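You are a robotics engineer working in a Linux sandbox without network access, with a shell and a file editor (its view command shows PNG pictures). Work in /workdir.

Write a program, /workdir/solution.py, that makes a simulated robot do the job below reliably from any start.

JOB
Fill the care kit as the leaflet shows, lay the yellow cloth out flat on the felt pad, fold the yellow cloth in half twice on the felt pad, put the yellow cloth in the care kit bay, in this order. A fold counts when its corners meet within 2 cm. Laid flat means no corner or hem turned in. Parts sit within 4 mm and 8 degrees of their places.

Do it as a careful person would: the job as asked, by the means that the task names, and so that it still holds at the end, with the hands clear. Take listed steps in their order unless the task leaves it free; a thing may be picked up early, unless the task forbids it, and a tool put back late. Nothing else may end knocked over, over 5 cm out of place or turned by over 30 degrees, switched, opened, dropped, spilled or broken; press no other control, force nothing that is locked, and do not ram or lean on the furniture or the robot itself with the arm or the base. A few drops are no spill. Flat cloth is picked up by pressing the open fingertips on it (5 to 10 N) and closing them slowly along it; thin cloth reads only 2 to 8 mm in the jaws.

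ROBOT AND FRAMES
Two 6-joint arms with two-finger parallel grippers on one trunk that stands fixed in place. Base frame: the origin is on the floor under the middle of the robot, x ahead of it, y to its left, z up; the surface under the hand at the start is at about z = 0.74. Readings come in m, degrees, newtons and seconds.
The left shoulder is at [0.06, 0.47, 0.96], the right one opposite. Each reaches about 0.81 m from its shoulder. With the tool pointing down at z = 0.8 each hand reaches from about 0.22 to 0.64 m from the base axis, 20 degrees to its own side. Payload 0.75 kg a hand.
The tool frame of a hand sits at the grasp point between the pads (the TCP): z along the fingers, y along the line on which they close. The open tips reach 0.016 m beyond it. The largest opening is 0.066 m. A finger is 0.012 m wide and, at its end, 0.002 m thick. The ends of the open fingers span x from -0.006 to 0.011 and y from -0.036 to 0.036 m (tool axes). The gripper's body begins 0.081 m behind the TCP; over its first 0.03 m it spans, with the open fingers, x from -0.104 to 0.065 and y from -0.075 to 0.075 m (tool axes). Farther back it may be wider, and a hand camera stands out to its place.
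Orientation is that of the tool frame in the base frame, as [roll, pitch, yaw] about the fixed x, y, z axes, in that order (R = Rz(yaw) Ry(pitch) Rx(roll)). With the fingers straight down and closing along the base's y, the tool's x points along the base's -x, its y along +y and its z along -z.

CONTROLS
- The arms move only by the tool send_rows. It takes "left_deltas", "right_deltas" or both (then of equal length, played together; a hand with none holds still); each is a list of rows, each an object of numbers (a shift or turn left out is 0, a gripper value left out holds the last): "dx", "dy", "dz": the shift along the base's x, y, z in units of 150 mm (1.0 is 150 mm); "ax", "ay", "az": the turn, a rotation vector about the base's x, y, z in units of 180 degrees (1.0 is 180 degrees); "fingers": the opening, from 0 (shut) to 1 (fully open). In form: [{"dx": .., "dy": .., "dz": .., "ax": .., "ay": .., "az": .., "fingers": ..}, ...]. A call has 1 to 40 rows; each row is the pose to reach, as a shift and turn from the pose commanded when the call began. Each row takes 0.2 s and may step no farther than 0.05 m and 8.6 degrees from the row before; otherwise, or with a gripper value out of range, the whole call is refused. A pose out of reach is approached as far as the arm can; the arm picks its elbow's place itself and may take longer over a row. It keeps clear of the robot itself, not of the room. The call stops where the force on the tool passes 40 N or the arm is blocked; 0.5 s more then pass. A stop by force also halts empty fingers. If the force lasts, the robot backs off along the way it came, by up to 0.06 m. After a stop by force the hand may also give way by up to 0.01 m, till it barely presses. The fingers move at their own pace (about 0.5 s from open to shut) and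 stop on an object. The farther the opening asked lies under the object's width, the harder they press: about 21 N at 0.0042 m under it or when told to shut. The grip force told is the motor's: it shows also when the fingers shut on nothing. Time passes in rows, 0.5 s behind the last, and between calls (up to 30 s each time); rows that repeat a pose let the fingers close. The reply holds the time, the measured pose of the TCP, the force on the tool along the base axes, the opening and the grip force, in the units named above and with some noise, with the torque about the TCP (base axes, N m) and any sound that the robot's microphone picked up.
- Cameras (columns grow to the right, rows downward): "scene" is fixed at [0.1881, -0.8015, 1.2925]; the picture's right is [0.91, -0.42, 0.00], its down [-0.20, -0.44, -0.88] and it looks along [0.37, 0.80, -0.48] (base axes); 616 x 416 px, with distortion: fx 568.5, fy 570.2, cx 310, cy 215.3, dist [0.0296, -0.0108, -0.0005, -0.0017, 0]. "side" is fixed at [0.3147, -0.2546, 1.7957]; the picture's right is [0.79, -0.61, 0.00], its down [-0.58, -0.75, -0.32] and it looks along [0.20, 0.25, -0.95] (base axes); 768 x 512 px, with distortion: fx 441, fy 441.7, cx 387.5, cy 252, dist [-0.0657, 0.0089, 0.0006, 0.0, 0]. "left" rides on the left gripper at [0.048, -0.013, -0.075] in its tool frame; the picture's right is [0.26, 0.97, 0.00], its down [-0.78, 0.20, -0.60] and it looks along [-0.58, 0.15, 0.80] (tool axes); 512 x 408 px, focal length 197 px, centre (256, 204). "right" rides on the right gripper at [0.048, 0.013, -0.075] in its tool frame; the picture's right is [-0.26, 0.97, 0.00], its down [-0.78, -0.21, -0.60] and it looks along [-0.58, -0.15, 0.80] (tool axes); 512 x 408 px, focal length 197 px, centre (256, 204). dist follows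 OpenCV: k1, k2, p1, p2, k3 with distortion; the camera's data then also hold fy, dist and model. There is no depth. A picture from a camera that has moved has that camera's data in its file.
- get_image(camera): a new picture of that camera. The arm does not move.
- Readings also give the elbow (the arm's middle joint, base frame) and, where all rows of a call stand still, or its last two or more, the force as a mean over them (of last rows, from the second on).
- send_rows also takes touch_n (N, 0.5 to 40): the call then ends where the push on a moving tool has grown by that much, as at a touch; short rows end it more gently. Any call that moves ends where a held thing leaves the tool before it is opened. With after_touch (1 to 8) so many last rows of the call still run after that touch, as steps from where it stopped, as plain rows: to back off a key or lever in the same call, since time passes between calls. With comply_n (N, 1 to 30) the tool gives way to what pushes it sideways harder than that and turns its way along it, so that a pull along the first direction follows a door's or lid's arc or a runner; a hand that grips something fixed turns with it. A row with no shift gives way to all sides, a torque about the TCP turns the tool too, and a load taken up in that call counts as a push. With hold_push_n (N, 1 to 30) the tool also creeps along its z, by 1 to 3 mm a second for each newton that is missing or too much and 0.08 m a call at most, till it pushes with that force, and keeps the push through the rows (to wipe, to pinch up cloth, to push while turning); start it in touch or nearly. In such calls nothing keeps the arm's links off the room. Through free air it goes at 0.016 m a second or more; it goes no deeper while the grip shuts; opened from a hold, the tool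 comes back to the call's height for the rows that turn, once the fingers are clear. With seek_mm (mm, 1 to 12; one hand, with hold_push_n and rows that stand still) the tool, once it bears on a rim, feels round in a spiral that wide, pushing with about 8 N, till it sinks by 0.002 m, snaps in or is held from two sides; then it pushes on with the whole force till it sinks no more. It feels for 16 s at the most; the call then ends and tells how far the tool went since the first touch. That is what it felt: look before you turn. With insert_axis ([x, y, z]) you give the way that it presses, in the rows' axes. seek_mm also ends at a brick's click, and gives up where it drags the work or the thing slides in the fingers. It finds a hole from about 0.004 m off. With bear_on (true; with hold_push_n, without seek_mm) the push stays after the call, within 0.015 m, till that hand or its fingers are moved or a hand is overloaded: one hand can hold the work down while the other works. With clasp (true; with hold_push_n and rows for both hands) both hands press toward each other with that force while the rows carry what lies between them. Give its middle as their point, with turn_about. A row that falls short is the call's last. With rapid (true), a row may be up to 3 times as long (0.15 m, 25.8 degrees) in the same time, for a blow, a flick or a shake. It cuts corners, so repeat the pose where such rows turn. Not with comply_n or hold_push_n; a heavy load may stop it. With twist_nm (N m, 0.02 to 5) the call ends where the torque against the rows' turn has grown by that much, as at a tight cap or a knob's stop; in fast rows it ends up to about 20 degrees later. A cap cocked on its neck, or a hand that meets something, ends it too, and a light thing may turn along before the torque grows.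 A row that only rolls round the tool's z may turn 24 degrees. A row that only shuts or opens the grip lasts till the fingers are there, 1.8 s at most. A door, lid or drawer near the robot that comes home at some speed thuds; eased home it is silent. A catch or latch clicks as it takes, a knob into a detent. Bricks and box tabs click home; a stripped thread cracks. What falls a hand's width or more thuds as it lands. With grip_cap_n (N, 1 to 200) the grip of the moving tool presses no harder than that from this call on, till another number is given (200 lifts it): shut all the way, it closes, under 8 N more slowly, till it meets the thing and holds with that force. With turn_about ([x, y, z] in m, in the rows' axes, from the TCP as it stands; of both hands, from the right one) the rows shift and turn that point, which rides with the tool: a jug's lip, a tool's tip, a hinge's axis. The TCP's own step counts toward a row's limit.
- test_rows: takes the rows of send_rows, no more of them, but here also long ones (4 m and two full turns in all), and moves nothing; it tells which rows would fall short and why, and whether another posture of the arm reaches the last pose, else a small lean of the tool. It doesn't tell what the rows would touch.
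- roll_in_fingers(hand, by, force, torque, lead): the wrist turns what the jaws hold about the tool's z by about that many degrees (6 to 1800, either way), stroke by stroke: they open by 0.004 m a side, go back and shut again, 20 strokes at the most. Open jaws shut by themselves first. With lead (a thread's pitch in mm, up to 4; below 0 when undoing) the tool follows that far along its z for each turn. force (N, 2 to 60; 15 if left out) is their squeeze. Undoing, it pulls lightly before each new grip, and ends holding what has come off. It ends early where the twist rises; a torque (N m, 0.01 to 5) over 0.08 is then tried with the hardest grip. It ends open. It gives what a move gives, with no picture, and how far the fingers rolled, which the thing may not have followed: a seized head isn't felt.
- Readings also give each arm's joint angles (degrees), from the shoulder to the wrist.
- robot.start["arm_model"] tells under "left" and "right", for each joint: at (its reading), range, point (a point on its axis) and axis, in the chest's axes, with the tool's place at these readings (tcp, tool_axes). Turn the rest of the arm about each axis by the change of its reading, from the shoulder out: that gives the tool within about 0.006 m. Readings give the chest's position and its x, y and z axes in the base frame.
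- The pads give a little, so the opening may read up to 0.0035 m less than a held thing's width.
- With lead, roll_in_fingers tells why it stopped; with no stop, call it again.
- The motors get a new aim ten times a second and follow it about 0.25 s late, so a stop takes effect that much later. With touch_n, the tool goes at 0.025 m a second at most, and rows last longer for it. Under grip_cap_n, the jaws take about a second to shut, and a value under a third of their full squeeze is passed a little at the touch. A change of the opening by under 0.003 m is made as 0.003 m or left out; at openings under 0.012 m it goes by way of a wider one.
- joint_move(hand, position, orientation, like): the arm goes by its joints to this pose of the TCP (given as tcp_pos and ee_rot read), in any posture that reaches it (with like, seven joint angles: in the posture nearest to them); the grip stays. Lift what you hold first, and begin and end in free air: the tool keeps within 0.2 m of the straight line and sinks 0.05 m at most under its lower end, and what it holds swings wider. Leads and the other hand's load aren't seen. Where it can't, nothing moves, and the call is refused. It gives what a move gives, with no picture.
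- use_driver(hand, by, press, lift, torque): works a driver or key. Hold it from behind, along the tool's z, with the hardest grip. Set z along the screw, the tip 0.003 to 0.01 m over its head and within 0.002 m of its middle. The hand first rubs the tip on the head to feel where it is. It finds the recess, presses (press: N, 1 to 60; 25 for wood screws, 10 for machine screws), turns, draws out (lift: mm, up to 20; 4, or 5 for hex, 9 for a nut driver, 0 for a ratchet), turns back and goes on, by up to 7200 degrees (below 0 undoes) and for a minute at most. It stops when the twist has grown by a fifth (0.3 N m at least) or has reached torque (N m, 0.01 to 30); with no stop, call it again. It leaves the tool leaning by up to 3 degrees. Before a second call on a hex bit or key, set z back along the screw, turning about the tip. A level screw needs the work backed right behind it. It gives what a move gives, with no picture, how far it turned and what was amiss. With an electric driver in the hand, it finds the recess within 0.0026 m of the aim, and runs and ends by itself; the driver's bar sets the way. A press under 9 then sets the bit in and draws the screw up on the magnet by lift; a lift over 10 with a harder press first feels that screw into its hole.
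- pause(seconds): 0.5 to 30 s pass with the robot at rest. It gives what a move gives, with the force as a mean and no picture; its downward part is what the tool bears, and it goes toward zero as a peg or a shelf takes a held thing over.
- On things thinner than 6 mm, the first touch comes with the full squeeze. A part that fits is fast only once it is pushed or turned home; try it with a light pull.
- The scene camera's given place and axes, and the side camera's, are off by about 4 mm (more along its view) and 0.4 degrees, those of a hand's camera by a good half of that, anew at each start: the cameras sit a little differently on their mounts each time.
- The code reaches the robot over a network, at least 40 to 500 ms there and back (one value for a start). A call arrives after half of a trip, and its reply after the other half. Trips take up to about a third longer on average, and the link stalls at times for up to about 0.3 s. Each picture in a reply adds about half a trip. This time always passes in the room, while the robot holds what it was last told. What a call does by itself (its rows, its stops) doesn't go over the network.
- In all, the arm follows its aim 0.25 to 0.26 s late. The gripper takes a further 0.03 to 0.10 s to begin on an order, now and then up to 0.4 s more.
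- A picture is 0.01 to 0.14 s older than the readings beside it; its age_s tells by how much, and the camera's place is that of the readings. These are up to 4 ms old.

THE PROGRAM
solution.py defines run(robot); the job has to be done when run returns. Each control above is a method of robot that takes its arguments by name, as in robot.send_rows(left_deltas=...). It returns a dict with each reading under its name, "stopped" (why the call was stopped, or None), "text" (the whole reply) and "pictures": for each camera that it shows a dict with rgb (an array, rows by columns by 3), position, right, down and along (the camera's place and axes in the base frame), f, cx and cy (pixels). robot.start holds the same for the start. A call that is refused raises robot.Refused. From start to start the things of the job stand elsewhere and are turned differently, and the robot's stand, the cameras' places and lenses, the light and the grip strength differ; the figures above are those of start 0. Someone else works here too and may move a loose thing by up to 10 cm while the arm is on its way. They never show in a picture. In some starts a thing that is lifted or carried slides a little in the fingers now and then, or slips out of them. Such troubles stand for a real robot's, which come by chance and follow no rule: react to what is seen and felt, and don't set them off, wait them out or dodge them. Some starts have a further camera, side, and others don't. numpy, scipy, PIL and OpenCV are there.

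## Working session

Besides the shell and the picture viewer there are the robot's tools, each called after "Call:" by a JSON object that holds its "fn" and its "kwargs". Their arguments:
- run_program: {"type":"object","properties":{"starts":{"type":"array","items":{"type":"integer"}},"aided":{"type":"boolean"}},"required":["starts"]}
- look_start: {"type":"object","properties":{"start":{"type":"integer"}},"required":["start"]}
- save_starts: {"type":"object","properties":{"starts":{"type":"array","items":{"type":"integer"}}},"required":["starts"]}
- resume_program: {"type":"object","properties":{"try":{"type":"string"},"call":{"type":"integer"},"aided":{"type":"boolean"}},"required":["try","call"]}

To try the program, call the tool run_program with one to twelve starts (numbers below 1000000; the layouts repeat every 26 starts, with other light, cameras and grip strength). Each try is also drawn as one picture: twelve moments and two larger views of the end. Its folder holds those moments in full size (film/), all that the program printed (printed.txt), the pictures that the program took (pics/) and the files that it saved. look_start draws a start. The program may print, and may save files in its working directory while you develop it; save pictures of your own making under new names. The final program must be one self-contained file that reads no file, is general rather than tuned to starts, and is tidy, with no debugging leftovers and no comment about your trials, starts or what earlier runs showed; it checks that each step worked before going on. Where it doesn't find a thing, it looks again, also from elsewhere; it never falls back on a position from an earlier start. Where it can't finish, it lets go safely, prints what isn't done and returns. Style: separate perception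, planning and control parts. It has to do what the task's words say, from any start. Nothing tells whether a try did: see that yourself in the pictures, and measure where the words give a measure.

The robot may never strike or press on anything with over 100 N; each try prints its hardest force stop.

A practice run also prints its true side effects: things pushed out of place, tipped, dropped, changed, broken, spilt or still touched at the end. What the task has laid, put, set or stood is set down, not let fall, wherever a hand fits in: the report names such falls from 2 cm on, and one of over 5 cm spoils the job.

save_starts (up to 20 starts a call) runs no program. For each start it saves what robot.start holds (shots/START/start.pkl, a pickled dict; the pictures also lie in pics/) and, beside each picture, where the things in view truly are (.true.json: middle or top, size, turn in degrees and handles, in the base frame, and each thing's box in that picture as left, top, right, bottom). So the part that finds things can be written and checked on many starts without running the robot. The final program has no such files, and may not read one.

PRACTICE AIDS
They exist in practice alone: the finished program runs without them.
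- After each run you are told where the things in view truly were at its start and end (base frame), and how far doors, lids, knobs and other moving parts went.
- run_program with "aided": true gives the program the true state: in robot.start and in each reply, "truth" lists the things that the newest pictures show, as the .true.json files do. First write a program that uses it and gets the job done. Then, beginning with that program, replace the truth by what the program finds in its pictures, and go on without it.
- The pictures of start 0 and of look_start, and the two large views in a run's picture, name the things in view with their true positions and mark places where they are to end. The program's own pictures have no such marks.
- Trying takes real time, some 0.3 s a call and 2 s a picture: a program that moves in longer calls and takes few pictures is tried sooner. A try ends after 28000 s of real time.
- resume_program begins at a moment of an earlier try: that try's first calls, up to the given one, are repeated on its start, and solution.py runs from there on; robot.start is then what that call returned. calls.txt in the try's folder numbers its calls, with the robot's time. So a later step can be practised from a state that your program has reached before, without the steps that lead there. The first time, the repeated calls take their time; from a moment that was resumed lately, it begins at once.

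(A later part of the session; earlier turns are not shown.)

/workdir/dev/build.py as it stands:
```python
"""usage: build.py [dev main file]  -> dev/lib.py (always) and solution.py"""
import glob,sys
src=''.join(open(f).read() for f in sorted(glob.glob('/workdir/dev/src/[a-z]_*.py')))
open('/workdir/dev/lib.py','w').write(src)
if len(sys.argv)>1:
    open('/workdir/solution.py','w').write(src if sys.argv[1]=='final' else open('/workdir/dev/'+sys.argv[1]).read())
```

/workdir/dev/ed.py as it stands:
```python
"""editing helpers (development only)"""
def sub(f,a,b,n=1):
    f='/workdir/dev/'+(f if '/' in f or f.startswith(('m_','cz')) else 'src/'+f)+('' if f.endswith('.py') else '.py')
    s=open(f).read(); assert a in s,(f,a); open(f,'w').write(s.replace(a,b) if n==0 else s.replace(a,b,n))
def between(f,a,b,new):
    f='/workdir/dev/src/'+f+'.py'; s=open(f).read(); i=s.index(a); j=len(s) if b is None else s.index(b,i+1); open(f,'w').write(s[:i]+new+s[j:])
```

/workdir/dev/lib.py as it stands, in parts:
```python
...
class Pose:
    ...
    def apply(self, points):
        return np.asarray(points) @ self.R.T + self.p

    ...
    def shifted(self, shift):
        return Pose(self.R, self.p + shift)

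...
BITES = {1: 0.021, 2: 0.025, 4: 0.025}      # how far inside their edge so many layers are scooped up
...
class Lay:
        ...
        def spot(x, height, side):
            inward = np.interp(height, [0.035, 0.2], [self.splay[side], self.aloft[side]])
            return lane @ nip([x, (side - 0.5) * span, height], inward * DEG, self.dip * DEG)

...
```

```bash
cd /workdir/dev; cat src/e_zcloth.py; cat src/d_zcloth.py
```

```text
# ======================================================================================
# Control: hands that pinch the cloth, carry it and slide it
# ======================================================================================


class Pinches:
    """The hands that hold the cloth, each with its rotation relative to the cloth at its pinch."""

    HOVER = 0.07

    def __init__(self, scene, travel):
        self.scene, self.travel, self.grips = scene, travel, {}

    @property
    def obstacles(self):
        return self.scene.others("pad")

    def standing(self):
        return {arm: (arm.posture[None], np.zeros(1)) for arm in self.grips}

    def choose(self, strokes, options, *arguments):
        """For each arm a posture, and the poses of its tool along a stroke, clear of a hand that holds the cloth already."""
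        ends = {arm: farthest(arm.kin, stroke) for arm, stroke in strokes.items()}
        things = self.obstacles + [Limb(arm, lower=self.HOVER - 0.02) for arm in self.grips]
        cost, postures = side_by_side(self.standing() | {arm: options(arm.kin, end, things, *arguments) for arm, end in ends.items()})
        if not np.isfinite(cost):
            raise Mishap("the cloth is out of reach")
        LOG("  choose", round(cost, 1), [(postures[arm] / DEG).round().tolist() for arm in strokes])
        return {arm: (postures[arm], *[arm.kin.forward(postures[arm]).shifted(spot.p - ends[arm].p) for spot in stroke])
                for arm, stroke in strokes.items()}

    def hover(self, arm, tool, posture, gap):
        """Goes over a pose of the tool, and tells what is seen from there."""
        over = arm.kin.inverse(tool.raised(self.HOVER), posture, reach=0.604, margin=DEG)
        if over is None:
            raise Mishap("the cloth is out of reach")
        arm.grip(gap)
        self.travel(arm, over)
        return Cloth([self.scene.look(arm)], self.scene)

    @staticmethod
    def press(arm, tool, push):
        arm.glide(tool.raised(0.02), tool.raised(0.005), pace=0.02)
        arm.settle(tool.raised(0.005), TIPS, 0.0012, 1)
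        arm.glide(tool, pace=0.01, push=-UP * push)

    @staticmethod
    def sweep(arm, start, end, gap, push):
        """Works the fingers slowly to an opening, pressed down, while the tool goes from one pose to another."""
        first, last = (arm.kin.inverse(pose, arm.posture, reach=0.6045, margin=DEG) for pose in (start, end))
        if first is None or last is None:
            raise Mishap("the cloth is out of reach")
        gaps = np.r_[np.linspace(arm.gap, gap, int(abs(gap - arm.gap) / 0.005) + 2)[1:], gap]
        postures = first + (last - first) * ((gaps - arm.gap) / (gap - arm.gap))[:, None]
        force = (unit(end.p - start.p) * [1, 1, 0] * min(0.8 * push, 4) - UP * push)
        try:
            perform({arm: [arm.lead(posture, np.sign(last - first), force) for posture in postures]}, list(gaps))
        except Interrupted:
            arm.grip(gap)

    def pinch(self, corners, turn=0.0):
        """Pinches corners, a finger on each side of the line that halves them."""
        strokes = {arm: pinch_stroke(corner, self.scene) for arm, corner in corners.items()}
        for arm, (posture, wide, shut) in self.choose(strokes, pinch_options, turn).items():
            corner, shift = corners[arm], np.zeros(3)
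            for gap, push in ((PINCH_GAP, 5), (PINCH_GAP + 0.006, 8), (PINCH_GAP + 0.012, 8)):
                seen = self.hover(arm, wide.shifted(shift), posture, gap)
                closer = seen.corner_near(corner.point + shift, 0.022) if corner.angle < np.pi else None
                if closer and closer.flaw < max(1, corner.flaw):
                    shift = (closer.point - corner.point) * [1, 1, 0]
                elif not seen.covers(tip_of(shut) + shift, 0.006):
                    raise Mishap("the corner is no longer where it was")
                self.press(arm, wide.shifted(shift), push)
                self.sweep(arm, wide.shifted(shift), shut.shifted(shift), 0, push)
                LOG("  pinch", arm.hand, closer and round(closer.flaw, 1), TRUE(corner.point + shift), ((tip_of(arm.pose) - tip_of(shut) - shift) * 1000).round().tolist(), "gap", arm.gap)
                if self.holds(arm):
                    break
                arm.glide(arm.pose.raised(0.03))
            self.grips[arm] = strokes[arm][1].R.T @ shut.R
            self.check(arm)
        self.carry([self.now(0.025)])

    def scoop(self, cloth, spots, layers, sides=(-90, 90)):
        """The inner finger holds the cloth down at a spot, and the outer one sweeps the edge up against it."""
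        bite = BITES[layers]
        strokes = {arm: (spot.shifted(-spot.R[:, 0] * bite / 2), spot) for arm, spot in spots.items()}
        for arm, (posture, _, tool) in self.choose(strokes, scoop_options, 2 * DEG * layers, sides).items():
            for deeper, aside in ((0, 0), (0.003, 0.006), (-0.003, -0.006), (0.002, 0), (0, 0.01)):
                spot, gap = spots[arm].shifted(spots[arm].R[:, 1] * aside), bite + deeper + 0.009
                seen = self.hover(arm, scoop_pose(spot, tool.R, gap, 2 * DEG * layers), posture, gap)
                shift = bite + deeper - seen.depth(spot)
                if not seen.agrees(cloth, spot.p) or abs(shift) > 0.02:
                    raise Mishap("the cloth is no longer where it was")
                spot = spot.shifted(spot.R[:, 0] * shift)
                if self.sweep_up(arm, spot, tool.R, layers):
                    break
                self.lay_back(arm, spot)
            else:
                raise Mishap("the edge of the cloth can't be taken up")
            self.grips[arm] = spot.R.T @ tool.R

    def sweep_up(self, arm, spot, R, layers):
        """One try at scooping, and a lift. Tells whether the jaws hold the cloth, with no layer left behind."""
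        gap, push = arm.gap, 5 if layers == 1 else 10
        tilts = np.full(2, LAYER * layers / gap)
        if layers > 1:
            tilts = self.feel_tilt(arm, spot, R, tilts[0], push) + np.array([-0.5, 2.4]) * DEG * layers
        wide, shut = scoop_pose(spot, R, gap, tilts[0]), scoop_pose(spot, R, 0, tilts[1])
        arm.glide(wide, push=-UP * push) if layers > 1 else self.press(arm, wide, push)
        self.sweep(arm, wide, shut, 0, push)
        LOG("  scoop", arm.hand, (tilts / DEG).round(1), ((tip_of(arm.pose) - spot.p) * 1000).round(1), "gap", arm.gap)
        arm.glide(arm.pose.raised(0.02), pace=0.01)
        if layers == 1 or not self.holds(arm):
            LOG("  lifted", arm.gap)
            return arm.gap > 0.0013
        arm.glide(shut.shifted(spot.R @ [0.025, 0, 0.042]), pace=0.012)
        seen = Cloth([self.scene.look(arm)], self.scene)
        beside = 0.022 * np.sign(arm.pose.R[:, 0] @ spot.R[:, 1])
        LOG("  lifted", arm.gap, [int(seen.covers(spot.apply([x, beside, 0]), 0.003)) for x in np.arange(-0.03, 0.021, 0.005)]); SNAP()
        return arm.gap > 0.0013 and not seen.covers(spot.apply([-0.008, beside, 0]), 0.003)

    def feel_tilt(self, arm, spot, R, guess, push):
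        """The tilt at which both fingertips bear, from the hand's heights as it rests on the one and on the other."""
        poses = [scoop_pose(spot, R, arm.gap, guess + offset * DEG) for offset in (-4, 5)]
        self.press(arm, poses[0], push)
        first = arm.pose
        arm.glide(poses[1], push=-UP * push)
        tilts = [np.arcsin(pose.R[2, 1]) * np.sign(R[:, 1] @ spot.R[:, 0]) for pose in (first, arm.pose)]
        felt = np.mean(tilts) + (tip_of(first) - tip_of(arm.pose))[2] / arm.gap
        LOG("  felt", round(felt / DEG, 1), round(guess / DEG, 1))
        return felt if abs(felt - guess) < 3 * DEG else guess

    @staticmethod
    def lay_back(arm, spot):
        """Brings what the jaws may hold back to a spot, and lets it go."""
        tool = Pose(arm.pose.R, spot.apply([-0.006, 0, 0.007]) - arm.pose.R @ TIPS)
        arm.glide(tool, pace=0.012)
        arm.grip(0.025)
        arm.glide(tool.shifted(spot.R @ [-0.008, 0, 0.035]))

    def slide(self, arm, cloth, start, end, push=3):
        """Draws the cloth along under the open fingertips."""
        stroke = [nip(self.scene.ground(point), bearing(end - start)) for point in (start, end)]
        posture, first, last = self.choose({arm: stroke}, pinch_options)[arm]
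        if not self.hover(arm, first, posture, OPENING).agrees(cloth, start):
            raise Mishap("the cloth is no longer where it was")
        self.press(arm, first, push)
        arm.glide(last, pace=0.012, push=-UP * push)
        arm.glide(arm.pose.raised(0.01), arm.pose.raised(0.06))

    def now(self, rise=0.0):
        """The stop at which the hands are, or one above it."""
        return {arm: Pose(arm.pose.R @ grip.T, tip_of(arm.pose) + UP * rise) for arm, grip in self.grips.items()}

    @property
    def span(self):
        return np.linalg.norm(np.ptp([spot.p for spot in self.now().values()], axis=0))

    def stretch(self, arm, other):
        """Draws one hand away from the other till the cloth holds it back. Tells how far apart they may be."""
        with suppress(Interrupted):
            while self.span < 0.31:
                before, away = self.span, unit(tip_of(arm.pose) - tip_of(other.pose))
                arm.glide(arm.pose.shifted(away * 0.022), pace=0.011)
                self.check(arm, other)
                if self.span < before + 0.014:
                    break
        return self.span - 0.008

    def turn(self, arm, R):
        """Turns a hand about its fingertips, as near to a rotation as it can."""
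        self.move([{arm: Pose(R @ self.grips[arm].T, tip_of(arm.pose))}], ease=0.15)

    @staticmethod
    def holds(arm):
        return 0.0009 < arm.gap < 0.018

    def check(self, *arms):
        if not all(map(self.holds, arms)):
            raise Mishap("the cloth is not in the fingers")

    def move(self, stops, pace=0.025, ease=1.0):
        """Passes through stops, each a spot by arm. `ease` is how freely the hands may turn from what the spots ask for."""
        course = [{arm: arm.posture for arm in stops[0]}]
        for stop in stops:
            cost, postures = side_by_side(self.standing() | {
                arm: carry_options(arm.kin, spot, self.grips[arm], self.obstacles, course[-1][arm], ease) for arm, spot in stop.items()})
            if not np.isfinite(cost):
                LOG("  no way", {arm.hand: spot.p.round(3) for arm, spot in stop.items()})
                raise Mishap("the cloth can't be carried there")
            course.append(postures)
        lines = [tip_line({arm: (a[arm], b[arm]) for arm in stops[0]}, pace) for a, b in zip(course, course[1:])]
        perform({arm: arm.script([posture for line in lines for posture in line[arm]]) for arm in stops[0]})

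    def carry(self, stops, pace=0.025):
        self.move(stops, pace)
        self.check(*self.grips)

    def leave(self, stop):
        """Sets scooped edges down at a stop, and draws the opened fingers out from under them."""
        self.carry([stop], pace=0.012)
        for arm, spot in stop.items():
            arm.settle(Pose(arm.pose.R, spot.p - arm.pose.R @ TIPS), TIPS, 0.0015, 2)
        LOG("  leave", [((tip_of(arm.pose) - spot.p) * 1000).round().tolist() for arm, spot in stop.items()]); SNAP()
        for arm in stop:
            arm.grip(arm.gap + 0.012)
        backs = [{arm: spot.shifted(UP * rise - arm.pose.R[:, 2] * back) for arm, spot in self.now().items()} for back, rise in ((0.03, 0), (0.03, 0.05))]
        try:
            self.move(backs, pace=0.012, ease=0.3)
        finally:
            self.grips.clear()

    def release(self, *arms, gap=PINCH_GAP + 0.004, push=3):
        """Presses the pinches down and draws them out smooth as the fingers open; then lifts the hands."""
        for arm in arms:
            spot = self.now()[arm]
            down = arm.pose.shifted(self.scene.ground(spot.p) - spot.p)
            with suppress(Mishap):
                if push:
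                    arm.glide(down, pace=0.01, push=-UP * push)
                    self.sweep(arm, down, down.shifted(-heading_vector(spot.yaw) * gap / 2), gap, push)
            if arm.gap < gap / 2:
                arm.grip(gap)
        with suppress(Mishap):
            if arms:
                self.move([{arm: self.now(rise)[arm] for arm in arms} for rise in (0.012, 0.08)])
        for arm in arms:
            del self.grips[arm]


def TRUE(point):
    pass


# ======================================================================================
# Planning: postures for hands that work on the cloth, and lanes to lay it down in
# ======================================================================================

INSET = 0.036       # how far along its two hems a corner is held
PINCH_GAP = 0.042
BITES = {1: 0.021, 2: 0.025, 4: 0.025}      # how far inside their edge so many layers are scooped up
LAYER = 0.0008      # the thickness of a layer under a fingertip


def nip(tip, inward, dip=0.0):
    """The pose of a pinched spot of the cloth. Its x points into the cloth, and dips by an angle."""
    return Pose(rot_z(inward) @ rot_y(dip), np.array(tip, float))


def tip_of(pose):
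    return pose.apply(TIPS)


def pinch_spot(corner, scene):
    depth = INSET * np.sqrt(2) if corner.angle < 130 * DEG else 0.022
    return nip(scene.ground(corner.point + corner.inward * depth), bearing(corner.inward))


def pinch_stroke(corner, scene):
    """The spots at which a pinch begins and ends. At a corner the hand goes inward as it shuts, not to pull on the hems."""
    spot = pinch_spot(corner, scene)
    return spot.shifted(-corner.inward * PINCH_GAP / 2 * (corner.angle < 130 * DEG)), spot


def farthest(kin, spots):
    return max(spots, key=lambda spot: np.linalg.norm(spot.p - kin.shoulder))


def pinch_cost(arm, corner, scene):
    """How awkward it is for an arm to pinch a corner; infinite where it can't, or the fingers have no room."""
    stroke, things = pinch_stroke(corner, scene), scene.others("pad")
    fingers = stroke[1].apply(list(itertools.product((-0.03, 0.01), (-0.033, 0.033), [0.01])))
    costs = pinch_options(arm.kin, farthest(arm.kin, stroke), things)[1]
    return min(costs, default=np.inf) if room(fingers, things).min() > 0.002 else np.inf


def tip_options(kin, tip, R, costs, things, near=None, turn=0.0):
    """The best postures that bring the fingertips to a point in one of many rotations, and their costs.

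    They are near to a given posture, and leave room for a later turn about the vertical."""
    postures, span = kin.postures(R, tip - R @ TIPS)
    postures = postures[:, 0]
    roll = np.maximum(np.abs(postures[:, 5]), np.abs(postures[:, 5] - kin.side * turn))
    costs = costs + (np.maximum(0, span - 0.58) / 0.012) ** 2 + (postures[:, 3] / (60 * DEG)) ** 2
    costs += (np.maximum(0, 25 * DEG - postures[:, 4]) / (10 * DEG)) ** 2 + (roll / (110 * DEG)) ** 4
    if near is not None:
        costs += (((postures - near)[:, 3:] / (50 * DEG)) ** 2).sum(1)
< truncated lines 290-297 >
...e) / 0.006) ** 2
    return postures[best][space > 0.005], costs[space > 0.005]


def pinch_options(kin, spot, things, turn=0.0):
    """Postures to pinch or press a spot in: the jaws close level and about across its x."""
    skew, lean, back = np.array(list(itertools.product(range(-45, 46, 5), range(-40, 56, 2), (0, 180)))).T
    R = tool_rotation(spot.yaw + (skew + back) * DEG, lean * DEG)
    return tip_options(kin, spot.p, R, (skew / 14) ** 2 + (lean / 25) ** 2 + back / 120, things, turn=turn)


def scoop_options(kin, spot, things, tilt, sides=(-90, 90), skews=range(-25, 26, 5)):
    """Postures to scoop up an edge in: the jaws close about along the spot's x, the inner finger raised by a tilt."""
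    side, skew, lean = np.array(list(itertools.product(sides if kin.side < 0 else (-90, 90), skews, range(-40, 56, 2)))).T
    closing = rot_z(spot.yaw + skew * DEG)
    R = closing @ rot_y(-tilt) @ tool_rotation(side * DEG, lean * DEG)
    return tip_options(kin, spot.p, R, (skew / 7) ** 2 + (lean / 25) ** 2, things)


def scoop_pose(spot, R, gap, tilt):
    """The tool with its outer fingertip on the ground and the inner one over a spot, turned from a rotation to a tilt."""
    closing = R[:, 1] * np.sign(R[:, 1] @ spot.R[:, 0])
    turn = rot_exp(unit(np.cross(closing, UP)) * (tilt - np.arcsin(closing[2])))
    return Pose(turn @ R, spot.p + turn @ closing * [-1, -1, 1] * gap / 2 - turn @ R @ TIPS)


def carry_options(kin, spot, grip, things, near, ease):
    """Postures to hold a spot in. The lower it is, the closer the hand keeps to the rotation that it asks for."""
    turn, out, aside = np.array(list(itertools.product(range(-60, 61, 12), range(-36, 100, 4), range(-40, 41, 10)))).T * DEG
    outward = unit((spot.p - kin.shoulder) * [1, 1, 0])
    R = rot_exp(out[:, None] * np.cross(outward, UP) + aside[:, None] * outward) @ rot_z(turn) @ spot.R @ grip
    slack = np.interp(spot.p[2] - FELT, [0.02, 0.12], [12 * DEG, 30 * DEG]) * ease
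    return tip_options(kin, spot.p, R, (turn ** 2 + out ** 2 + aside ** 2) / slack ** 2, things, near)


def gripper_balls(kin, postures):
    _, _, R, tcp = kin.chain(postures)
    return BALLS[:, :3] @ R.swapaxes(-1, -2) + tcp[:, None]


def side_by_side(options):
    """From each arm's postures and costs, the cheapest choice that keeps the grippers apart: (cost, postures)."""
    if not all(len(costs) for _, costs in options.values()):
        return np.inf, None
    if len(options) == 1:
        (arm, (postures, costs)), = options.items()
        return costs.min(), {arm: postures[np.argmin(costs)]}
    one, other = (gripper_balls(arm.kin, postures) for arm, (postures, _) in options.items())
    apart = np.min([cdist(one[:, i], other[:, j]) - BALLS[i, 3] - BALLS[j, 3]
                    for i, j in itertools.product(range(len(BALLS)), repeat=2)], axis=0)
    costs = np.add.outer(*[costs for _, costs in options.values()]) + (np.maximum(0, 0.03 - apart) / 0.008) ** 2
    costs[apart < 0.008] = np.inf
    choice = np.unravel_index(np.argmin(costs), costs.shape)
    return costs[choice], {arm: postures[i] for (arm, (postures, _)), i in zip(options.items(), choice)}


def tip_line(ways, pace):
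    """For arms that move in step from one posture to another: the postures that keep the tips on straight lines."""
    ends = {arm: [arm.kin.forward(posture) @ Pose(np.eye(3), TIPS) for posture in way] for arm, way in ways.items()}
    steps = {arm: start.step_to(end) for arm, (start, end) in ends.items()}
    count = int(max(max(np.linalg.norm(step[3:]) / pace, np.linalg.norm(step[:3]) / (6 * DEG)) for step in steps.values())) + 1
    lines = {}
    for arm, step in steps.items():
        poses = [ends[arm][0].nudged(step * share) for share in np.arange(1, count + 1) / count]
        lines[arm] = [arm.kin.postures(pose.R, pose.apply(-TIPS))[0][0] for pose in poses]
    return lines


def halfway(start, end):
    """A stop between two stops: well over the table, and with two hands as far apart as they are."""
    tips = np.array([[stop[arm].p for arm in end] for stop in (start, end)])
    across = tips[:, -1] - tips[:, 0]
    half = unit(across.sum(0)) * np.linalg.norm(across, axis=1).min() / 2
    middle = np.maximum(tips.mean((0, 1)), [0, -np.inf, FELT + (0.22 if len(end) == 2 else 0.36)])
    return {arm: Pose(start[arm].nudged(start[arm].step_to(end[arm]) / 2).R, middle + side * half) for arm, side in zip(end, (-1, 1))}


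def overreach(kin, tips, spare=0.0):
    """How far fingertips lie outside of what an arm reaches with ease, and with some to spare."""
    way = tips - kin.shoulder
    distance = np.linalg.norm(way[..., :2], axis=-1)
    limit = np.interp(tips[..., 2] - FELT, [0, 0.05, 0.11, 0.2], [0.70, 0.745, 0.775, 0.79])
    inward = (kin.side * np.arctan2(way[..., 1], way[..., 0]) - 69 * DEG) * distance
    return np.maximum(0, np.max([distance - limit, 0.18 - distance, inward], axis=0) + spare)


@dataclass
class Lay:
    """A way to lay the cloth down, in the frame of a lane.

    The hands pass in step through `path`, as x and height, to either side of the lane's x. The cloth will run from
    the right and the left one in the directions `splay`; while it hangs, they aim in the directions `aloft`. The
    corners `area` are to lie on the bare top, and `corners` tells which hand is to pinch the cloth next, and where,
    give or take `spare`. In these points, y counts in half widths."""

    path: list
    splay: tuple
    aloft: tuple
    area: list
    corners: dict
    spare: float = 0.02
    turns: range = range(-20, 21, 5)
    dip: float = 0

    def stops(self, lane, arms, span):
        def spot(x, height, side):
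            inward = np.interp(height, [0.035, 0.2], [self.splay[side], self.aloft[side]])
            return lane @ nip([x, (side - 0.5) * span, height], inward * DEG, self.dip * DEG)

        return [{arm: spot(x, height, int(arm.hand == "left")) for arm in arms} for x, height in self.path]

    def lane(self, scene, arms, holding, span, wish):
        """The lane nearest to a wished one in which the arms reach and the cloth has room."""
        offsets = np.arange(-0.26, 0.13, 0.01)
        ways = np.array(list(itertools.product(offsets, offsets, np.array(self.turns) * DEG)))
        R, p = rot_z(ways[:, 2]) @ wish.R, wish.p + ways * [1, 1, 0]

        def placed(points):
            return np.array(points, float) @ R.swapaxes(-1, -2) + p[:, None]

        def flat(points):
            return np.c_[points, np.zeros(len(points))] * [1, span / 2 + INSET, 0]

        costs, tall = ((ways / [0.06, 0.06, 8 * DEG]) ** 2).sum(1), scene.others("pad", "tray")
        for arm in holding:
            tips = placed([stop[arm].p for stop in self.stops(upright(0, 0, 0), holding, span)])
            costs += (overreach(arm.kin, tips).max(1) / 0.002) ** 2
            costs += sum((np.maximum(0, 0.045 - thing.distance(tips[:, -2:]).min(1)) / 0.003) ** 2 for thing in tall)
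        for arm in [arm for arm in arms if arm.hand in self.corners]:
            corner = placed(flat([self.corners[arm.hand]]))[:, 0]
            costs += (overreach(arm.kin, corner, self.spare) / 0.005) ** 2 + (np.maximum(0, 0.04 - scene.from_pad_edge(corner)) / 0.012) ** 2
        area = flat(self.area)
        area = np.linspace(area, np.roll(area, 1, 0), 6, endpoint=False).reshape(-1, 3)
        area = np.vstack([area, (area + area.mean(0)) / 2])
        area, mirrored = placed(area), placed(area * [1, -1, 1])
        costs += 150 * np.clip((0.025 - scene.from_tray(area)) / 0.04, 0, 1).mean(1)
        for points, give in ((area, 0.003), (mirrored, 0.01)):
            costs += sum((np.maximum(0, 0.025 - thing.distance(points + UP * 0.03).min(1)) / give) ** 2 for thing in tall)
        costs += (np.maximum(0, scene.table_edge + 0.015 - area[..., 0].min(1)) / 0.008) ** 2
        best = np.argmin(costs)
        LOG("lane", p[best].round(3), round(bearing(R[best][:, 0]) / DEG), round(costs[best], 1))
        return Pose(R[best], scene.ground(p[best]))


def _across(near, far):
    return [(near, -1), (far, -1), (far, 1), (near, 1)]


_NEAR_CORNERS = {"right": (INSET, -0.75), "left": (INSET, 0.75)}
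# From any one point: the corner farthest from it lands first, and is drawn out straight.
TRAIL = Lay([(-0.07, 0.45), (-0.04, 0.39), (0.16, 0.2), (0.30, 0.13)], (-170, -150), (-170, -150),
            [(0.01, -1), (0.15, -1.5), (0.15, 1.5), (0.01, 1)], {"right": (0.15, 0)}, 0.03)
# The same where it hangs short.
SHORT_TRAIL = replace(TRAIL, path=[(0, 0.31), (0.03, 0.23), (0.16, 0.12), (0.26, 0.08)])
# From any two points far apart: a corner comes to point away from the robot.
TRIANGLE = Lay([(0.27, 0.27), (0.27, 0.22), (0.20, 0.18), (0.04, 0.035), (0, 0.012)], (60, -60), (60, -60),
               [(0, -1), (0.22, 0), (0, 1)], {"left": (0.15, 0)})
# With a corner in the left hand: its neighbour lands open where the right hand reaches it.
SLANT = Lay([(-0.075, 0.29), (-0.075, 0.25), (-0.01, 0.215), (0.13, 0.09), (0.13, 0.05)], (15, -135), (15, -135),
            [(-0.01, 1), (-0.01, 0.4), (0.1, 0.4), (0.25, 1)], {"right": (INSET, 0.8)}, 0.045, range(0, 16, 5))
# From two neighbouring corners: all of it lands flat.
FLAT = Lay([(0.335, 0.29), (0.335, 0.25), (0.265, 0.215), (0.08, 0.035), (INSET, 0.007)], (45, -45), (45, -80),
           _across(0, 0.31), _NEAR_CORNERS)
# Where it may lie flat for both hands to reach its near hem.
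IN_REACH = Lay([(BITES[1] + 0.01, 0)], (0, 0), (0, 0), _across(0, CLOTH_SIDE), {}, turns=range(1))
# Its far hem stays down all the while, so that it can't curl: it is drawn back, and rolls over as the hands go forward.
HALF = Lay([(-0.06, 0.11), (-0.11, 0.225), (0, 0.235), (0.10, 0.23), (0.14, 0.12), (0.12, 0.09)], (0, 0), (0, 0), _across(0, 0.15), {})
ONTO_HEM = Lay([(0.024, 0.03), (0.012, 0.007)], (0, 0), (0, 0), _across(0, 0.15), {}, dip=-35)


def near_corners(cloth, right_arm, left_arm, scene):
    """Two open corners, one for each arm, that lie a side apart with the cloth spread beyond them; or None."""
    for right, left in itertools.permutations([corner for corner in cloth.corners if corner.flaw < 1.3], 2):
        across = left.point - right.point
        onward = unit(np.cross(across, UP))
        if (0.88 < np.linalg.norm(across) / CLOTH_SIDE < 1.03 and across[1] > 0.15 and cloth.area > 0.7 * CLOTH_SIDE ** 2
                and ((cloth.outline - right.point) @ onward).min() > -0.035
                and pinch_cost(right_arm, right, scene) + pinch_cost(left_arm, left, scene) < 25):
            return {right_arm: right, left_arm: left}
    return None


def apex(cloth, lane, held, arm, scene):
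    """The most promising corner that points along a lane, far from a held point."""
    def cost(corner):
        distance = np.linalg.norm(corner.point - held)
        return max(corner.flaw, 0.8) - min(corner.lengths.min(), 0.08) / 0.06 + max(0, abs(distance - 0.22) - 0.04) / 0.04

    options = [corner for corner in cloth.corners if corner.flaw < 2.6 and np.linalg.norm(corner.point - held) > 0.15
               and lane.local(corner.point)[0] > 0.1 and corner.inward @ lane.R[:, 0] < -0.3 and pinch_cost(arm, corner, scene) < 25]
    return min(options, key=cost, default=cloth.tip(lane.R[:, 0]))


def neighbour(cloth, held, arm, scene):
    """The open corner from which a whole hem runs to a held one, with the cloth on its right; or None."""
    options = [corner for corner in cloth.corners if corner.flaw < 1.5 and 0.21 < np.linalg.norm(corner.point - held) < 0.265
               and abs(wrap(bearing(held - corner.point) - bearing(corner.inward) - 41 * DEG)) < 15 * DEG
               and corner.lengths[1] > 0.09 and pinch_cost(arm, corner, scene) < 25]
    return min(options, key=lambda corner: corner.flaw, default=None)


def hem_end(cloth, lane, arm, scene):
    """The tip in reach that is nearest to the end of a hem laid down along the left of a lane."""
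    tips = [cloth.tip(heading_vector(lane.yaw + turn * DEG)) for turn in (135, 180, 210, 240)]
    return next((tip for tip in tips if pinch_cost(arm, tip, scene) < 25), tips[0])


def first_pinch(cloth, arm, scene, attempt):
    """Where to take up a heap: at best a hem near a corner that lies open, else any corner or edge. Later attempts vary."""
    options = [(3 + min(corner.flaw, 3), corner) for corner in cloth.corners]
    options += [(7, cloth.tip(heading_vector(turn * DEG))) for turn in range(0, 360, 45)]
    for corner in cloth.corners:
        for edge, other, length in zip(corner.edges, corner.edges[::-1], corner.lengths):
            along = min(length - 0.027, 0.06)
            if corner.flaw < 1.2 and along > 0.03:
                hem = Corner.straight(corner.point + edge * along, unit(other - edge * (other @ edge)))
                options.append((corner.flaw + (0.06 - along) / 0.03, hem))
    costs = [cost + RANDOM.uniform(0, attempt - 1) + pinch_cost(arm, corner, scene) / 8 for cost, corner in options]
    return options[np.argmin(costs)][1]


def hem_spots(cloth, scene, inset=0.042):
    """Where the right and the left hand scoop up the near hem."""
    right, _, _, left = cloth.rectangle()
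    along = unit((left - right) * [1, 1, 0])
    inward = np.cross(along, UP)
    spots = [nip(scene.ground(point + inward * BITES[1]), bearing(inward)) for point in (right + along * inset, left - along * inset)]
    return [spot.shifted(inward * (BITES[1] - cloth.depth(spot))) for spot in spots]


def arch(strip, scene, share=0.36):
    """Where to scoop up the right end of a strip, and the stops that turn it over onto the left end."""
    near, far, far_goal, near_goal = strip.rectangle()
    way = unit((near_goal - near) * [1, 1, 0])
    start = nip(scene.ground(near + share * (far - near) + way * BITES[2]), bearing(way))
    end = near_goal + unit(far_goal - near_goal) * share * np.linalg.norm(far - near) - way * (BITES[2] + 0.003)
    path = [(0.15, 0.045, 25), (0.3, 0.05, 50), (0.6, 0.05, 50), (0.9, 0.045, 50), (1, 0.035, 45), (1, 0.011, 40)]
    return start, [nip(start.p + (scene.ground(end) - start.p) * done + UP * height, start.yaw, dip * DEG) for done, height, dip in path]


def drag(start, bay, right_arm, left_arm, things):
    """The arm that draws the folded cloth on from a spot by its crease, and its stops.

    Where neither arm reaches both ends, the left one brings it to the side of the tray."""
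    def spots(path):
        path = [nip(start.apply([0, 0, 0.03]), start.yaw)] + [bay @ nip([0, y, z], 90 * DEG) for y, z in path if y < bay.local(start.p)[1] - 0.01]
        return path + [path[-1].raised(-0.012)]

    into_bay = spots([(0.14, 0.035), (0.10, 0.045), (0.02, 0.04), (-0.042, 0.025)])
    if not overreach(left_arm.kin, into_bay[-1].p):
        return left_arm, into_bay
    if min(scoop_options(right_arm.kin, start, things, 8 * DEG)[1], default=np.inf) < 15:
        return right_arm, into_bay
    return left_arm, spots([(TRAY.solids[0].half[1] + 0.055 + BITES[4], 0.018)])
```

```bash
cd /workdir/dev; cat m_r.py; cat m_s.py; cat cz.py; cat m_all.py; cat src/c_sight.py
```

```text
import sys; sys.path.insert(0,'/workdir/dev')
from cz import *
STATE['real']=400
BITES[2]=.038
def body(J,W,r):
    c=W.look(W.around,.3); c.folds()
    rect=c.rectangle(); c.rectangle=lambda: rect[::-1]
    start, stops = arch(c, W.scene)
    W.hands.scoop(c, {J.left: start}, 2); r.tag='x'
    W.hands.carry([{J.left: s} for s in stops[:3]]); r.get_image(camera='left')
    W.hands.carry([{J.left: s} for s in stops[3:-1]]); r.get_image(camera='left')
    W.hands.leave({J.left: stops[-1]}); r.get_image(camera='left')
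    c=W.look(W.around,.25); c.folds()
run=main(body,[('113_start65',170),('113_start58',248),('113_start57',350)])
import sys; sys.path.insert(0,'/workdir/dev')
from cz import *
def trial(J,W,r,spot,bite,push,extra=.008,pics=(.012,),step=.004,probe=(-1,9),h=.0013):
    H,arm=W.hands,J.left; gap=bite+extra
    spot=spot.shifted(spot.R[:,0]*bite)
    posture,_,shut=H.choose({arm:(spot.shifted(-spot.R[:,0]*gap/2),spot)},scoop_options,4*DEG,(-90,90))[arm]
    sign=np.sign(shut.R[:,1]@spot.R[:,0]); inward=unit(shut.R[:,1]*sign*[1,1,0])
    def pose(g,t):
        R=rot_exp(np.cross(inward,UP)*(t-4*DEG))@shut.R
        return Pose(R,spot.p+(-inward*np.cos(t)+UP*np.sin(t))*g/2-R@TIPS)
    seen=H.hover(arm,pose(gap,0),posture,gap); sh=spot.R[:,0]*(bite-seen.depth(spot))
    K0=corners()
    H.press(arm,pose(gap,probe[0]*DEG).shifted(sh),push); r.tag='close'
    M=[]
    for i,t in enumerate(probe):
        if i: arm.glide(pose(gap,t*DEG).shifted(sh),push=-UP*push)
        M.append((np.arcsin(arm.pose.R[2,1]*sign),(tip_of(arm.pose)-spot.p)[2]))
    (ta,za),(tb,zb)=M[0],M[-1]; ts=(ta+tb)/2+(za-zb)/arm.gap
    LOG('TRIAL',bite,push,[(round(float(t/DEG),1),round(float(z*1000),2)) for t,z in M],'kink',round(ts/DEG,1),arm.gap)
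    tilt=lambda g: ts-.0018/gap+h/np.clip(g,.012,bite)
    arm.glide(pose(gap,tilt(gap)).shifted(sh),push=-UP*push)
    gs=[gap]+list(pics)+[0]
    for a,b in zip(gs,gs[1:]):
        gaps=np.r_[np.linspace(a,b,int(abs(a-b)/step)+2)[1:],b]
        P=[arm.kin.inverse(pose(g,tilt(g)).shifted(sh),arm.posture,reach=.6045,margin=DEG) for g in np.r_[a,gaps]]
        perform({arm:[arm.lead(p,np.sign(P[-1]-P[0]),(inward*.3-UP)*push) for p in P[1:]]},list(gaps))
        r.get_image(camera='left'); LOG('  ',b,arm.gap,((tip_of(arm.pose)-spot.p-sh)*1000).round(1),round(np.arcsin(arm.pose.R[2,1]*sign)/DEG,1))
    arm.glide(arm.pose.raised(.02),arm.pose.raised(.045),pace=.012); r.get_image(camera='left')
    LOG('  RESULT gap',arm.gap,((corners()-K0)*1000).round().astype(int).tolist())
    arm.glide(arm.pose.raised(-.037).shifted(-inward*.006)); arm.grip(.03); arm.glide(arm.pose.raised(.06))
def body(J,W,r):
    c=W.look(W.around,.3); a,b,c2,d=c.rectangle()
    g=J.scene.ground
    trial(J,W,r,nip(g(d+unit(c2-d)*.05),bearing(a-d)),.025,10)
    trial(J,W,r,nip(g(a+unit(d-a)*.06),bearing(b-a)),.021,10)
    trial(J,W,r,nip(g(a+unit(d-a)*.17),bearing(b-a)),.017,10,pics=(.01,))
run=main(body,[('113_start65',170)])
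"""cloth pipeline helpers (development only)"""
import sys; sys.path.insert(0,'/workdir/dev')
import lib
from lib import *
from rec import *
import traceback,ck,time,os
START=int(os.getcwd().split('start')[-1]) if 'start' in os.getcwd() else -1
STATE={}
def truth():
    r=STATE['r']; t=r.truth.get('yellow cloth')
    return t
def corners(): return np.array(truth()['own_corners'])
def SHOW(c,views,size=300,half=.21):
    r=STATE['r']; v=views[-1]
    m=c.middle if c.found else v.on_level(np.array([256,115.]),FELT)
    g=np.stack(np.meshgrid(np.linspace(m[1]+half,m[1]-half,size),np.linspace(m[0]+half,m[0]-half,size)),-1)[...,::-1]; g=np.dstack([g,np.full((size,size),FELT)])
    im=np.clip(sample(v.rgb,v.project(g))*.85,0,255).astype(np.uint8).copy()
    px=lambda p:tuple(np.round([(m[1]+half-p[1])/2/half*(size-1),(m[0]+half-p[0])/2/half*(size-1)]).astype(int).tolist())
    if c.found:
        for p in c.outline[c.cut][::4]: cv2.circle(im,px(p),0,(255,0,255),-1)
        for k in c.corners:
            if k.flaw<2.5: cv2.putText(im,f'{k.flaw:.1f}',px(k.point-k.inward*.02+[-.005,.015,0]),0,.4,(0,255,0) if k.flaw<1 else (255,255,255),1)
    t=truth()
    if t:
        for k in corners(): cv2.circle(im,px(k),2,(255,0,0),-1)
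    cv2.putText(im,f"{r.n} {r.tag} {c.area/.0784:.2f} {t and t['lies_open']}",(2,12),0,.42,(255,60,60),1)
    cv2.imwrite(f'show_{r.n:04d}.png',im[...,::-1])
lib.SHOW=SHOW
def TRUE(p):
    if not truth(): return None
    d=p-corners(); d=d[np.argmin(np.linalg.norm(d,axis=1))]; return (d*1000).round().astype(int).tolist()
lib.TRUE=TRUE
def wrapped(cls,name):
    f=getattr(cls,name)
    def g(s,*a,**k):
        r=STATE['r']; r.tag=name; lib.LOG(f'[{r.n}] t={r.last["clock"]:.0f} {name}'); return f(s,*a,**k)
    setattr(cls,name,g)
for n in 'lower_hem take_lowest take_apex take_neighbour lay_flat slide fold_once fold_again put_down stow'.split():
    if hasattr(ClothWork,n): wrapped(ClothWork,n)
def main(body,run=None,n=None):
    def run_(robot):
        r=STATE['r']=Rec(robot)
        if isinstance(run,list): J=ck.load(r,*ck.find(robot.start,run))
        elif run: J=ck.load(r,run,n)
        else: J=Job(r)
        if not hasattr(J,'W'): J.W=ClothWork(J)
        STATE['J']=J
        try: body(J,J.W,r)
        except TimeUp: print('time up')
        except Exception: print(traceback.format_exc()[-500:])
        ck.save(J,r); r.done()
    return run_
def quick_survey(J):
    tray = J.find_landmark("tray", J.right, [(0.53, -0.08), (0.5, 0.1), (0.55, -0.3)])
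    for view in ((0.28, 60, 0), (0.30, -50, 20), (0.33, 0, 40)): J.look_at(J.right, tray, *view)
    for view in ((0.32, 0, 15), (0.30, -40, 35)): J.look_at(J.left, tray, *view)
    pad = J.find_landmark("pad", J.left, [(0.55, tray[1] + 0.32), (0.55, 0.4), (0.5, 0.15)])
    views=[J.look_at(J.left, pad, *view) for view in ((0.30, 60, 0), (0.30, -60, 10), (0.33, 20, 30))]
    J.scene.find("leaflet", views)
def spread(groups=None):
    K=corners(); D=cdist(K,K); return np.sort(D[np.triu_indices(4,1)]*1000).round().astype(int).tolist()
def rel():
    K=corners(); return ((K-K[0])*1000).round().astype(int).tolist(), round(float(K[0,2]),3), spread()
lib.REL=lambda: truth() and (truth()["lies_open"],*rel()[::2])
def close(J,W,r,tag,at,d=.2):
    r.tag=tag; W.view(J.left,np.array(at),d)
class TimeUp(Exception): pass
def late(extra=0):
    if time.time()-STATE['r'].t0>STATE.get('real',1500)+extra: LOG('TIME',lib.REL()); raise TimeUp()
_step=ClothWork.step
def step(s):
    ck.save(s.job,STATE['r']); late(0 if s.stage is None else STATE.get('grace',100)); _step(s)
    if s.stowed: LOG('DONE',s.job.clock,lib.REL())
ClothWork.step=step
_lay=ClothWork.lay
def lay(s,*a):
    late(); return _lay(s,*a)
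ClothWork.lay=lay
def snap():
    r=STATE['r']; t=r.tag; r.tag='snap'; r.get_image(camera='scene'); r.tag=t
    if truth(): LOG('  snap',[(tip_of(a.pose)*1000).round().tolist() for a in STATE['J'].arms],(corners()*1000).round().astype(int).tolist(),r.last['left_finger_gap'],r.last['right_finger_gap'])
lib.SNAP=snap
_st=Pinches.stretch
def _stretch(s,*a):
    v=_st(s,*a); lib.LOG('  span',round(v,3)); return v
Pinches.stretch=_stretch
def in_tray(name):
    r=STATE['r']; t=r.truth.get(name); T=r.truth.get('care kit tray')
    if not t or not T: return None
    p=[p for p in PARTS if p.name==name][0]; d=upright(*T['centre'][:2],TABLE,(T['yaw']+90)*DEG).local([*t['centre'][:2],t['foot_top_z'][0]])-p.seat.p
    return (d*1000).round().astype(int).tolist(),t['tilt'],round(float(wrap((t['yaw']-T['yaw']-90)*DEG-p.turn,p.symmetry)/DEG)) if p.symmetry else 0
lib.PEEK=lambda arm,part: LOG('  true',in_tray(part.name))
def parts_report(): LOG('PARTS',[in_tray(p.name) for p in PARTS])
_at=KitWork.attempt
def _attempt(s,action,*a):
    r=STATE['r']; r.tag=a[0].name if a else action.__name__
    late(100)
    LOG(f'[{r.n}] t={r.last["clock"]:.0f} {r.tag}'); _at(s,action,*a)
KitWork.attempt=_attempt
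import sys; sys.path.insert(0,'/workdir/dev')
import cz
from cz import *
STATE['real']=1560
FULL=(52,54,60,70,73)
def body(J,W,r):
    K=J.K=KitWork(J); full=START in FULL
    J.survey() if full else quick_survey(J)
    LOG('survey done',r.last['clock'],r.n)
    try:
        if full: K.fill(); cz.parts_report(); LOG('FILLED',J.clock,[p.name for p in K.missing])
        W.finish()
        if full: K.fill()
        for a in J.arms: J.park(a)
    finally:
        print('missing',full and [p.name for p in K.missing],'stage',W.stage,W.stowed); r.get_image(camera='scene'); cz.parts_report()
run=main(body)


# ======================================================================================
# Perception: the cloth's silhouette and its corners
# ======================================================================================

CELL = 0.001
CELLS = np.stack(np.meshgrid(np.arange(0.12, 0.80, CELL), np.arange(-0.45, 0.72, CELL), [TABLE]), -1)[:, :, 0]


def bearing(vector):
    return np.arctan2(vector[1], vector[0])


def fit_line(points):
    """A point of the line through points, its direction from the first to the last, and their largest distance from it."""
    middle = points.mean(0)
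    along = np.linalg.svd(points - middle, full_matrices=False)[2][0]
    along *= np.sign(along @ (points[-1] - points[0]))
    return middle, along, np.abs(np.cross(points - middle, along)[:, 2]).max()


@dataclass
class Corner:
    """A corner of the silhouette, with the directions and straight lengths of the two edges that leave it.

    Its flaw is under 1 where it looks like a corner of the cloth that lies open."""

    point: np.ndarray
    edges: np.ndarray
    lengths: np.ndarray
    angle: float
    flaw: float

    @staticmethod
    def straight(point, inward):
        """A point of an edge, taken as a corner."""
        return Corner(point, np.array([inward, inward]), np.zeros(2), np.pi, np.inf)

    @property
    def inward(self):
        return unit(self.edges.sum(0))


class Cloth:
    """The largest yellow patch in some views, as it lies on the table. `cut` marks where its outline is out of sight."""

    def __init__(self, views, scene):
        cells = scene.ground(CELLS) + UP * 0.002
        total, weight = 0, 1e-6
        for view in views:
            tray = np.zeros_like(view.clear)
            view.paint(tray, scene.things["tray"].pose.apply(TRAY.corners), 1, margin=1)
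            yellow = np.where(tray > 0, view.yellowness(np.inf) - 0.28, view.yellowness(150) - 0.22)
            trust = np.minimum(cv2.distanceTransform(view.clear.astype(np.uint8), cv2.DIST_L2, 3) / 20, 1) ** 2
            laid = sample(np.dstack([yellow, trust]), view.project(cells))
            total, weight = total + laid[..., 0] * laid[..., 1], weight + laid[..., 1]
        self.unseen = ndimage.binary_dilation(weight < 1e-3, iterations=3)
        patch = cv2.morphologyEx((total / weight > 0.001).astype(np.uint8), cv2.MORPH_OPEN, np.ones((3, 3)))
        contours = cv2.findContours(patch, cv2.RETR_EXTERNAL, cv2.CHAIN_APPROX_NONE)[0]
        contour = max(contours, key=cv2.contourArea, default=np.zeros((1, 1, 2), np.int32))
        self.area = (cv2.contourArea(contour) + len(contour) / 2) * CELL ** 2
        self.patch = cv2.drawContours(np.zeros_like(patch), [contour], 0, 1, -1)
        self.found, self.corners = self.area > 0.03 ** 2, []
        if self.found:
            self.middle = cells[self.patch > 0].mean(0)
            self._trace(contour[::-1, 0])
            self.corners = [corner for corner in map(self._corner, self._bends()) if corner]

    def _trace(self, contour):
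        """The outline, anticlockwise, in steps of one cell."""
        points = ndimage.gaussian_filter1d(CELLS[contour[:, 1], contour[:, 0]], 1.2, axis=0, mode="wrap")
        way = np.r_[0, np.cumsum(np.linalg.norm(np.diff(points, axis=0), axis=1))]
        steps = np.arange(0, way[-1], CELL)
        self.outline = np.stack([np.interp(steps, way, values) for values in points.T], -1)
        self.cut = np.interp(steps, way, self.unseen[contour[:, 1], contour[:, 0]]) > 0

    def _bends(self):
        before, after = self.outline - np.roll(self.outline, 14, 0), np.roll(self.outline, -14, 0) - self.outline
        turn = np.arctan2(np.cross(before, after)[:, 2], (before * after).sum(1))
        return np.flatnonzero((turn > 35 * DEG) & (turn == ndimage.maximum_filter1d(turn, 31, mode="wrap")))

    def _corner(self, index):
        arms = [(index + way * np.arange(300)) % len(self.outline) for way in (1, -1)]
        if any(self.cut[arm[:20]].any() for arm in arms):
            return None
        middles, edges, wobbles = map(np.array, zip(*[fit_line(self.outline[arm[6:30]]) for arm in arms]))
        angle = np.arccos(np.clip(edges[0] @ edges[1], -1, 1))
        meeting = middles[0] + edges[0] * np.linalg.lstsq((edges * [[1], [-1]]).T, middles[1] - middles[0], rcond=None)[0][0]
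        tip = self.outline[index]
        blunt = np.linalg.norm(self.outline - meeting, axis=1).min()
        lengths = []
        for arm, middle, edge in zip(arms, middles, edges):
            offsets = self.outline[arm[6:]] - middle
            astray = (np.abs(np.cross(offsets, edge)[:, 2]) > 0.003 + 0.12 * np.abs(offsets @ edge)) | self.cut[arm[6:]]
            lengths.append((6 + np.argmax(np.r_[astray, True])) * CELL)
        flaw = max(abs(angle - np.pi / 2) / (18 * DEG), blunt / 0.005, wobbles.max() / 0.0022)
        return Corner(meeting if blunt < 0.004 else tip, edges, np.array(lengths), angle, flaw)

    def covers(self, point, within):
        """Whether the cloth lies near a point, as far as that can be seen."""
        near = np.linalg.norm((CELLS - point)[..., :2], axis=-1) < within
        return bool(self.patch[near].any() or self.unseen[near].any())

    def depth(self, spot):
        """How far back along its x the outline lies from a pose; infinite where that isn't seen."""
        points = spot.local(self.outline[~self.cut]) if self.found else np.zeros((0, 3))
        return -min(points[np.abs(points[:, 1]) < 0.004, 0], default=-np.inf)

    def corner_near(self, point, within):
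        """The least flawed corner near a point, or None."""
        near = [corner for corner in self.corners if np.hypot(*(corner.point - point)[:2]) < within]
        return min(near, key=lambda corner: corner.flaw + np.hypot(*(corner.point - point)[:2]) / within, default=None)

    def tip(self, direction):
        """What sticks out farthest in a direction, as a corner."""
        point = self.outline[np.argmax(np.where(self.cut, -np.inf, self.outline @ direction))]
        return self.corner_near(point, 0.02) or Corner.straight(point, -direction)

    def squared(self, corner, frame):
        """Where two edges along a frame's axes meet, going by their parts beyond a corner's tip, which may be curled."""
        points, meeting = frame.local(self.outline[~self.cut]), frame.local(corner.point)
        offsets = np.abs(points - meeting)
        for across, along in ((0, 1), (1, 0)):
            edge = (np.abs(offsets[:, along] - 0.043) < 0.018) & (offsets[:, across] < 0.024)
            if edge.sum() > 10:
                meeting[across] = np.median(points[edge, across])
        return frame.apply(meeting)

    def box(self):
        """The least rectangle round it: the pose of its middle, turned by 45 degrees at most, and its sides."""
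        centre, _, angle = cv2.minAreaRect(self.outline[:, :2].astype(np.float32))
        pose = upright(*centre, self.middle[2], wrap(angle * DEG, np.pi / 2))
        return pose, np.ptp(pose.local(self.outline), axis=0)[:2]

    def quadrangle(self):
        """Its near right, far right, far left and near left corner."""
        return [self.tip(heading_vector(self.box()[0].yaw + turn * DEG)) for turn in (-135, -45, 45, 135)]

    def rectangle(self):
        """The points of its quadrangle, squared."""
        return [self.squared(corner, self.box()[0]) for corner in self.quadrangle()]

    def beyond(self, pose, half):
        """How far it sticks out of a rectangle."""
        return (np.abs(pose.local(self.outline)[:, :2]) - half).max()

    def folds(self):
        """How often it is neatly folded in half, the first crease lying across; None if it lies otherwise."""
        corners, sides = self.quadrangle(), self.box()[1] / CLOTH_SIDE
        area = self.area / CLOTH_SIDE ** 2
        LOG("shape", round(area, 3), (sides * 280).round(), [round(1000 * np.linalg.norm(a.point - b.point)) for a, b in zip(corners, corners[1:] + corners)], round(area / sides.prod(), 2), [round(float(corner.flaw), 1) for corner in corners], [TRUE(corner.point) and TRUE(corner.point)[:2] for corner in corners], REL())
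        hems = [np.linalg.norm(a.point - b.point) for a, b in zip(corners, np.roll(corners, 1))]
        if area > 0.93 and min(hems) > 0.258 and all(corner.flaw < (2.1 if area > 0.965 else 1.6) for corner in corners):
            return 0
        for folds, nominal in ((1, [0.5, 1]), (2, [0.5, 0.5])):
            if np.abs(sides - nominal).max() < 0.075 and area > 0.83 * sides.prod():
                return folds
        return None

    def agrees(self, earlier, point):
        """Whether what is seen of the outline around a point lies where it lay."""
        seen = self.outline[~self.cut & (np.linalg.norm(self.outline - point, axis=1) < 0.14)][::4] if self.found else []
        return len(seen) > 10 and np.percentile(cdist(seen, earlier.outline[::4]).min(1), 70) < 0.012


def REL():
    pass


def table_edge(view):
    """How near to the robot the table is seen to reach."""
    bare = sample((view.likelihood("table") > 10) * view.clear, view.project(CELLS))
    wide = np.flatnonzero((bare > 0.5).sum(0) * CELL > 0.2)
    return CELLS[0, wide[0], 0] if len(wide) else np.inf
```

```bash
cd /workdir/dev; cat > e.py <<'EOF'
from ed import *
sub('d_zcloth',"BITES = {1: 0.021, 2: 0.025, 4: 0.025} ","BITES = {1: 0.021, 2: 0.038, 4: 0.038} ")
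sub('e_zcloth',"shut.shifted(spot.R @ [0.025, 0, 0.042])","shut.shifted(spot.R @ [0.04, 0, 0.042])")
sub('e_zcloth',"spot.apply([-0.008, beside, 0])","spot.apply([0.017 - BITES[layers], beside, 0])")
sub('e_zcloth',"np.arange(-0.03, 0.021, 0.005)","np.arange(-0.035, 0.021, 0.005)")
sub('d_zcloth',"path = [(0.15, 0.045, 25), (0.3, 0.05, 50),","path = [(0.35, 0.05, 40),")
EOF
PYTHONPATH=. python e.py; sed -i '/^BITES\[2\]/d' m_r.py; python build.py m_r.py
```

```text
(no output)
```

Call:
{"fn": "resume_program", "kwargs": {"try": "113_start65", "call": 170, "aided": true}}

```text
start 65: the program ran to its end; ended at 388 s after 34 calls; force stops 0; side effects: none; picture: runs/122_start65/film.png
truly, at the start (base frame, m): care kit tray middle [0.561, -0.123, 0.753], turned -91.0 degrees; small oil bottle middle [0.792, -0.271, 0.783], turned -71.0 degrees; beeswax tin middle [0.707, -0.3, 0.752], turned -73.0 degrees; round wax dauber middle [0.603, -0.283, 0.776], turned -112.0 degrees; cork rubbing block middle [0.562, -0.363, 0.756], turned -119.0 degrees; cream filler stick middle [0.415, -0.337, 0.774], turned -74.0 degrees; orange filler stick middle [0.441, -0.277, 0.774], turned -74.0 degrees; red filler stick middle [0.455, -0.325, 0.774], turned -74.0 degrees; black filler stick middle [0.401, -0.289, 0.774], turned -74.0 degrees; yellow cloth middle [0.59, 0.24, 0.763], its own corners [[0.555, 0.229, 0.744], [0.61, 0.159, 0.744], [0.53, 0.21, 0.769], [0.662, 0.332, 0.748]], 20% lying open; felt pad top [0.605, 0.215, 0.743], turned -90.0 degrees; care kit bay top [0.507, -0.122, 0.746], turned -91.0 degrees; orange pocket tape middle [0.298, -1.11, 0.753], turned -90.0 degrees
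truly, at the end (base frame, m): care kit tray middle [0.561, -0.123, 0.753], turned -91.0 degrees; small oil bottle middle [0.792, -0.271, 0.783], turned -71.0 degrees; beeswax tin middle [0.707, -0.3, 0.752], turned -73.0 degrees; round wax dauber middle [0.603, -0.283, 0.776], turned -112.0 degrees; cork rubbing block middle [0.562, -0.363, 0.756], turned -119.0 degrees; cream filler stick middle [0.415, -0.337, 0.774], turned -74.0 degrees; orange filler stick middle [0.441, -0.277, 0.774], turned -74.0 degrees; red filler stick middle [0.455, -0.325, 0.774], turned -74.0 degrees; black filler stick middle [0.401, -0.289, 0.774], turned -74.0 degrees; yellow cloth middle [0.531, 0.144, 0.75], its own corners [[0.476, 0.039, 0.744], [0.463, 0.188, 0.746], [0.453, 0.21, 0.749], [0.48, 0.04, 0.753]], 34% lying open; felt pad top [0.605, 0.215, 0.743], turned -90.0 degrees; care kit bay top [0.507, -0.122, 0.746], turned -91.0 degrees; wax stick block middle [0.428, -0.307, 0.749], turned -74.0 degrees; leaflet middle [0.911, 0.087, 0.873], turned -88.0 degrees
real 118 sim 387.4 calls 204 pics 11
```

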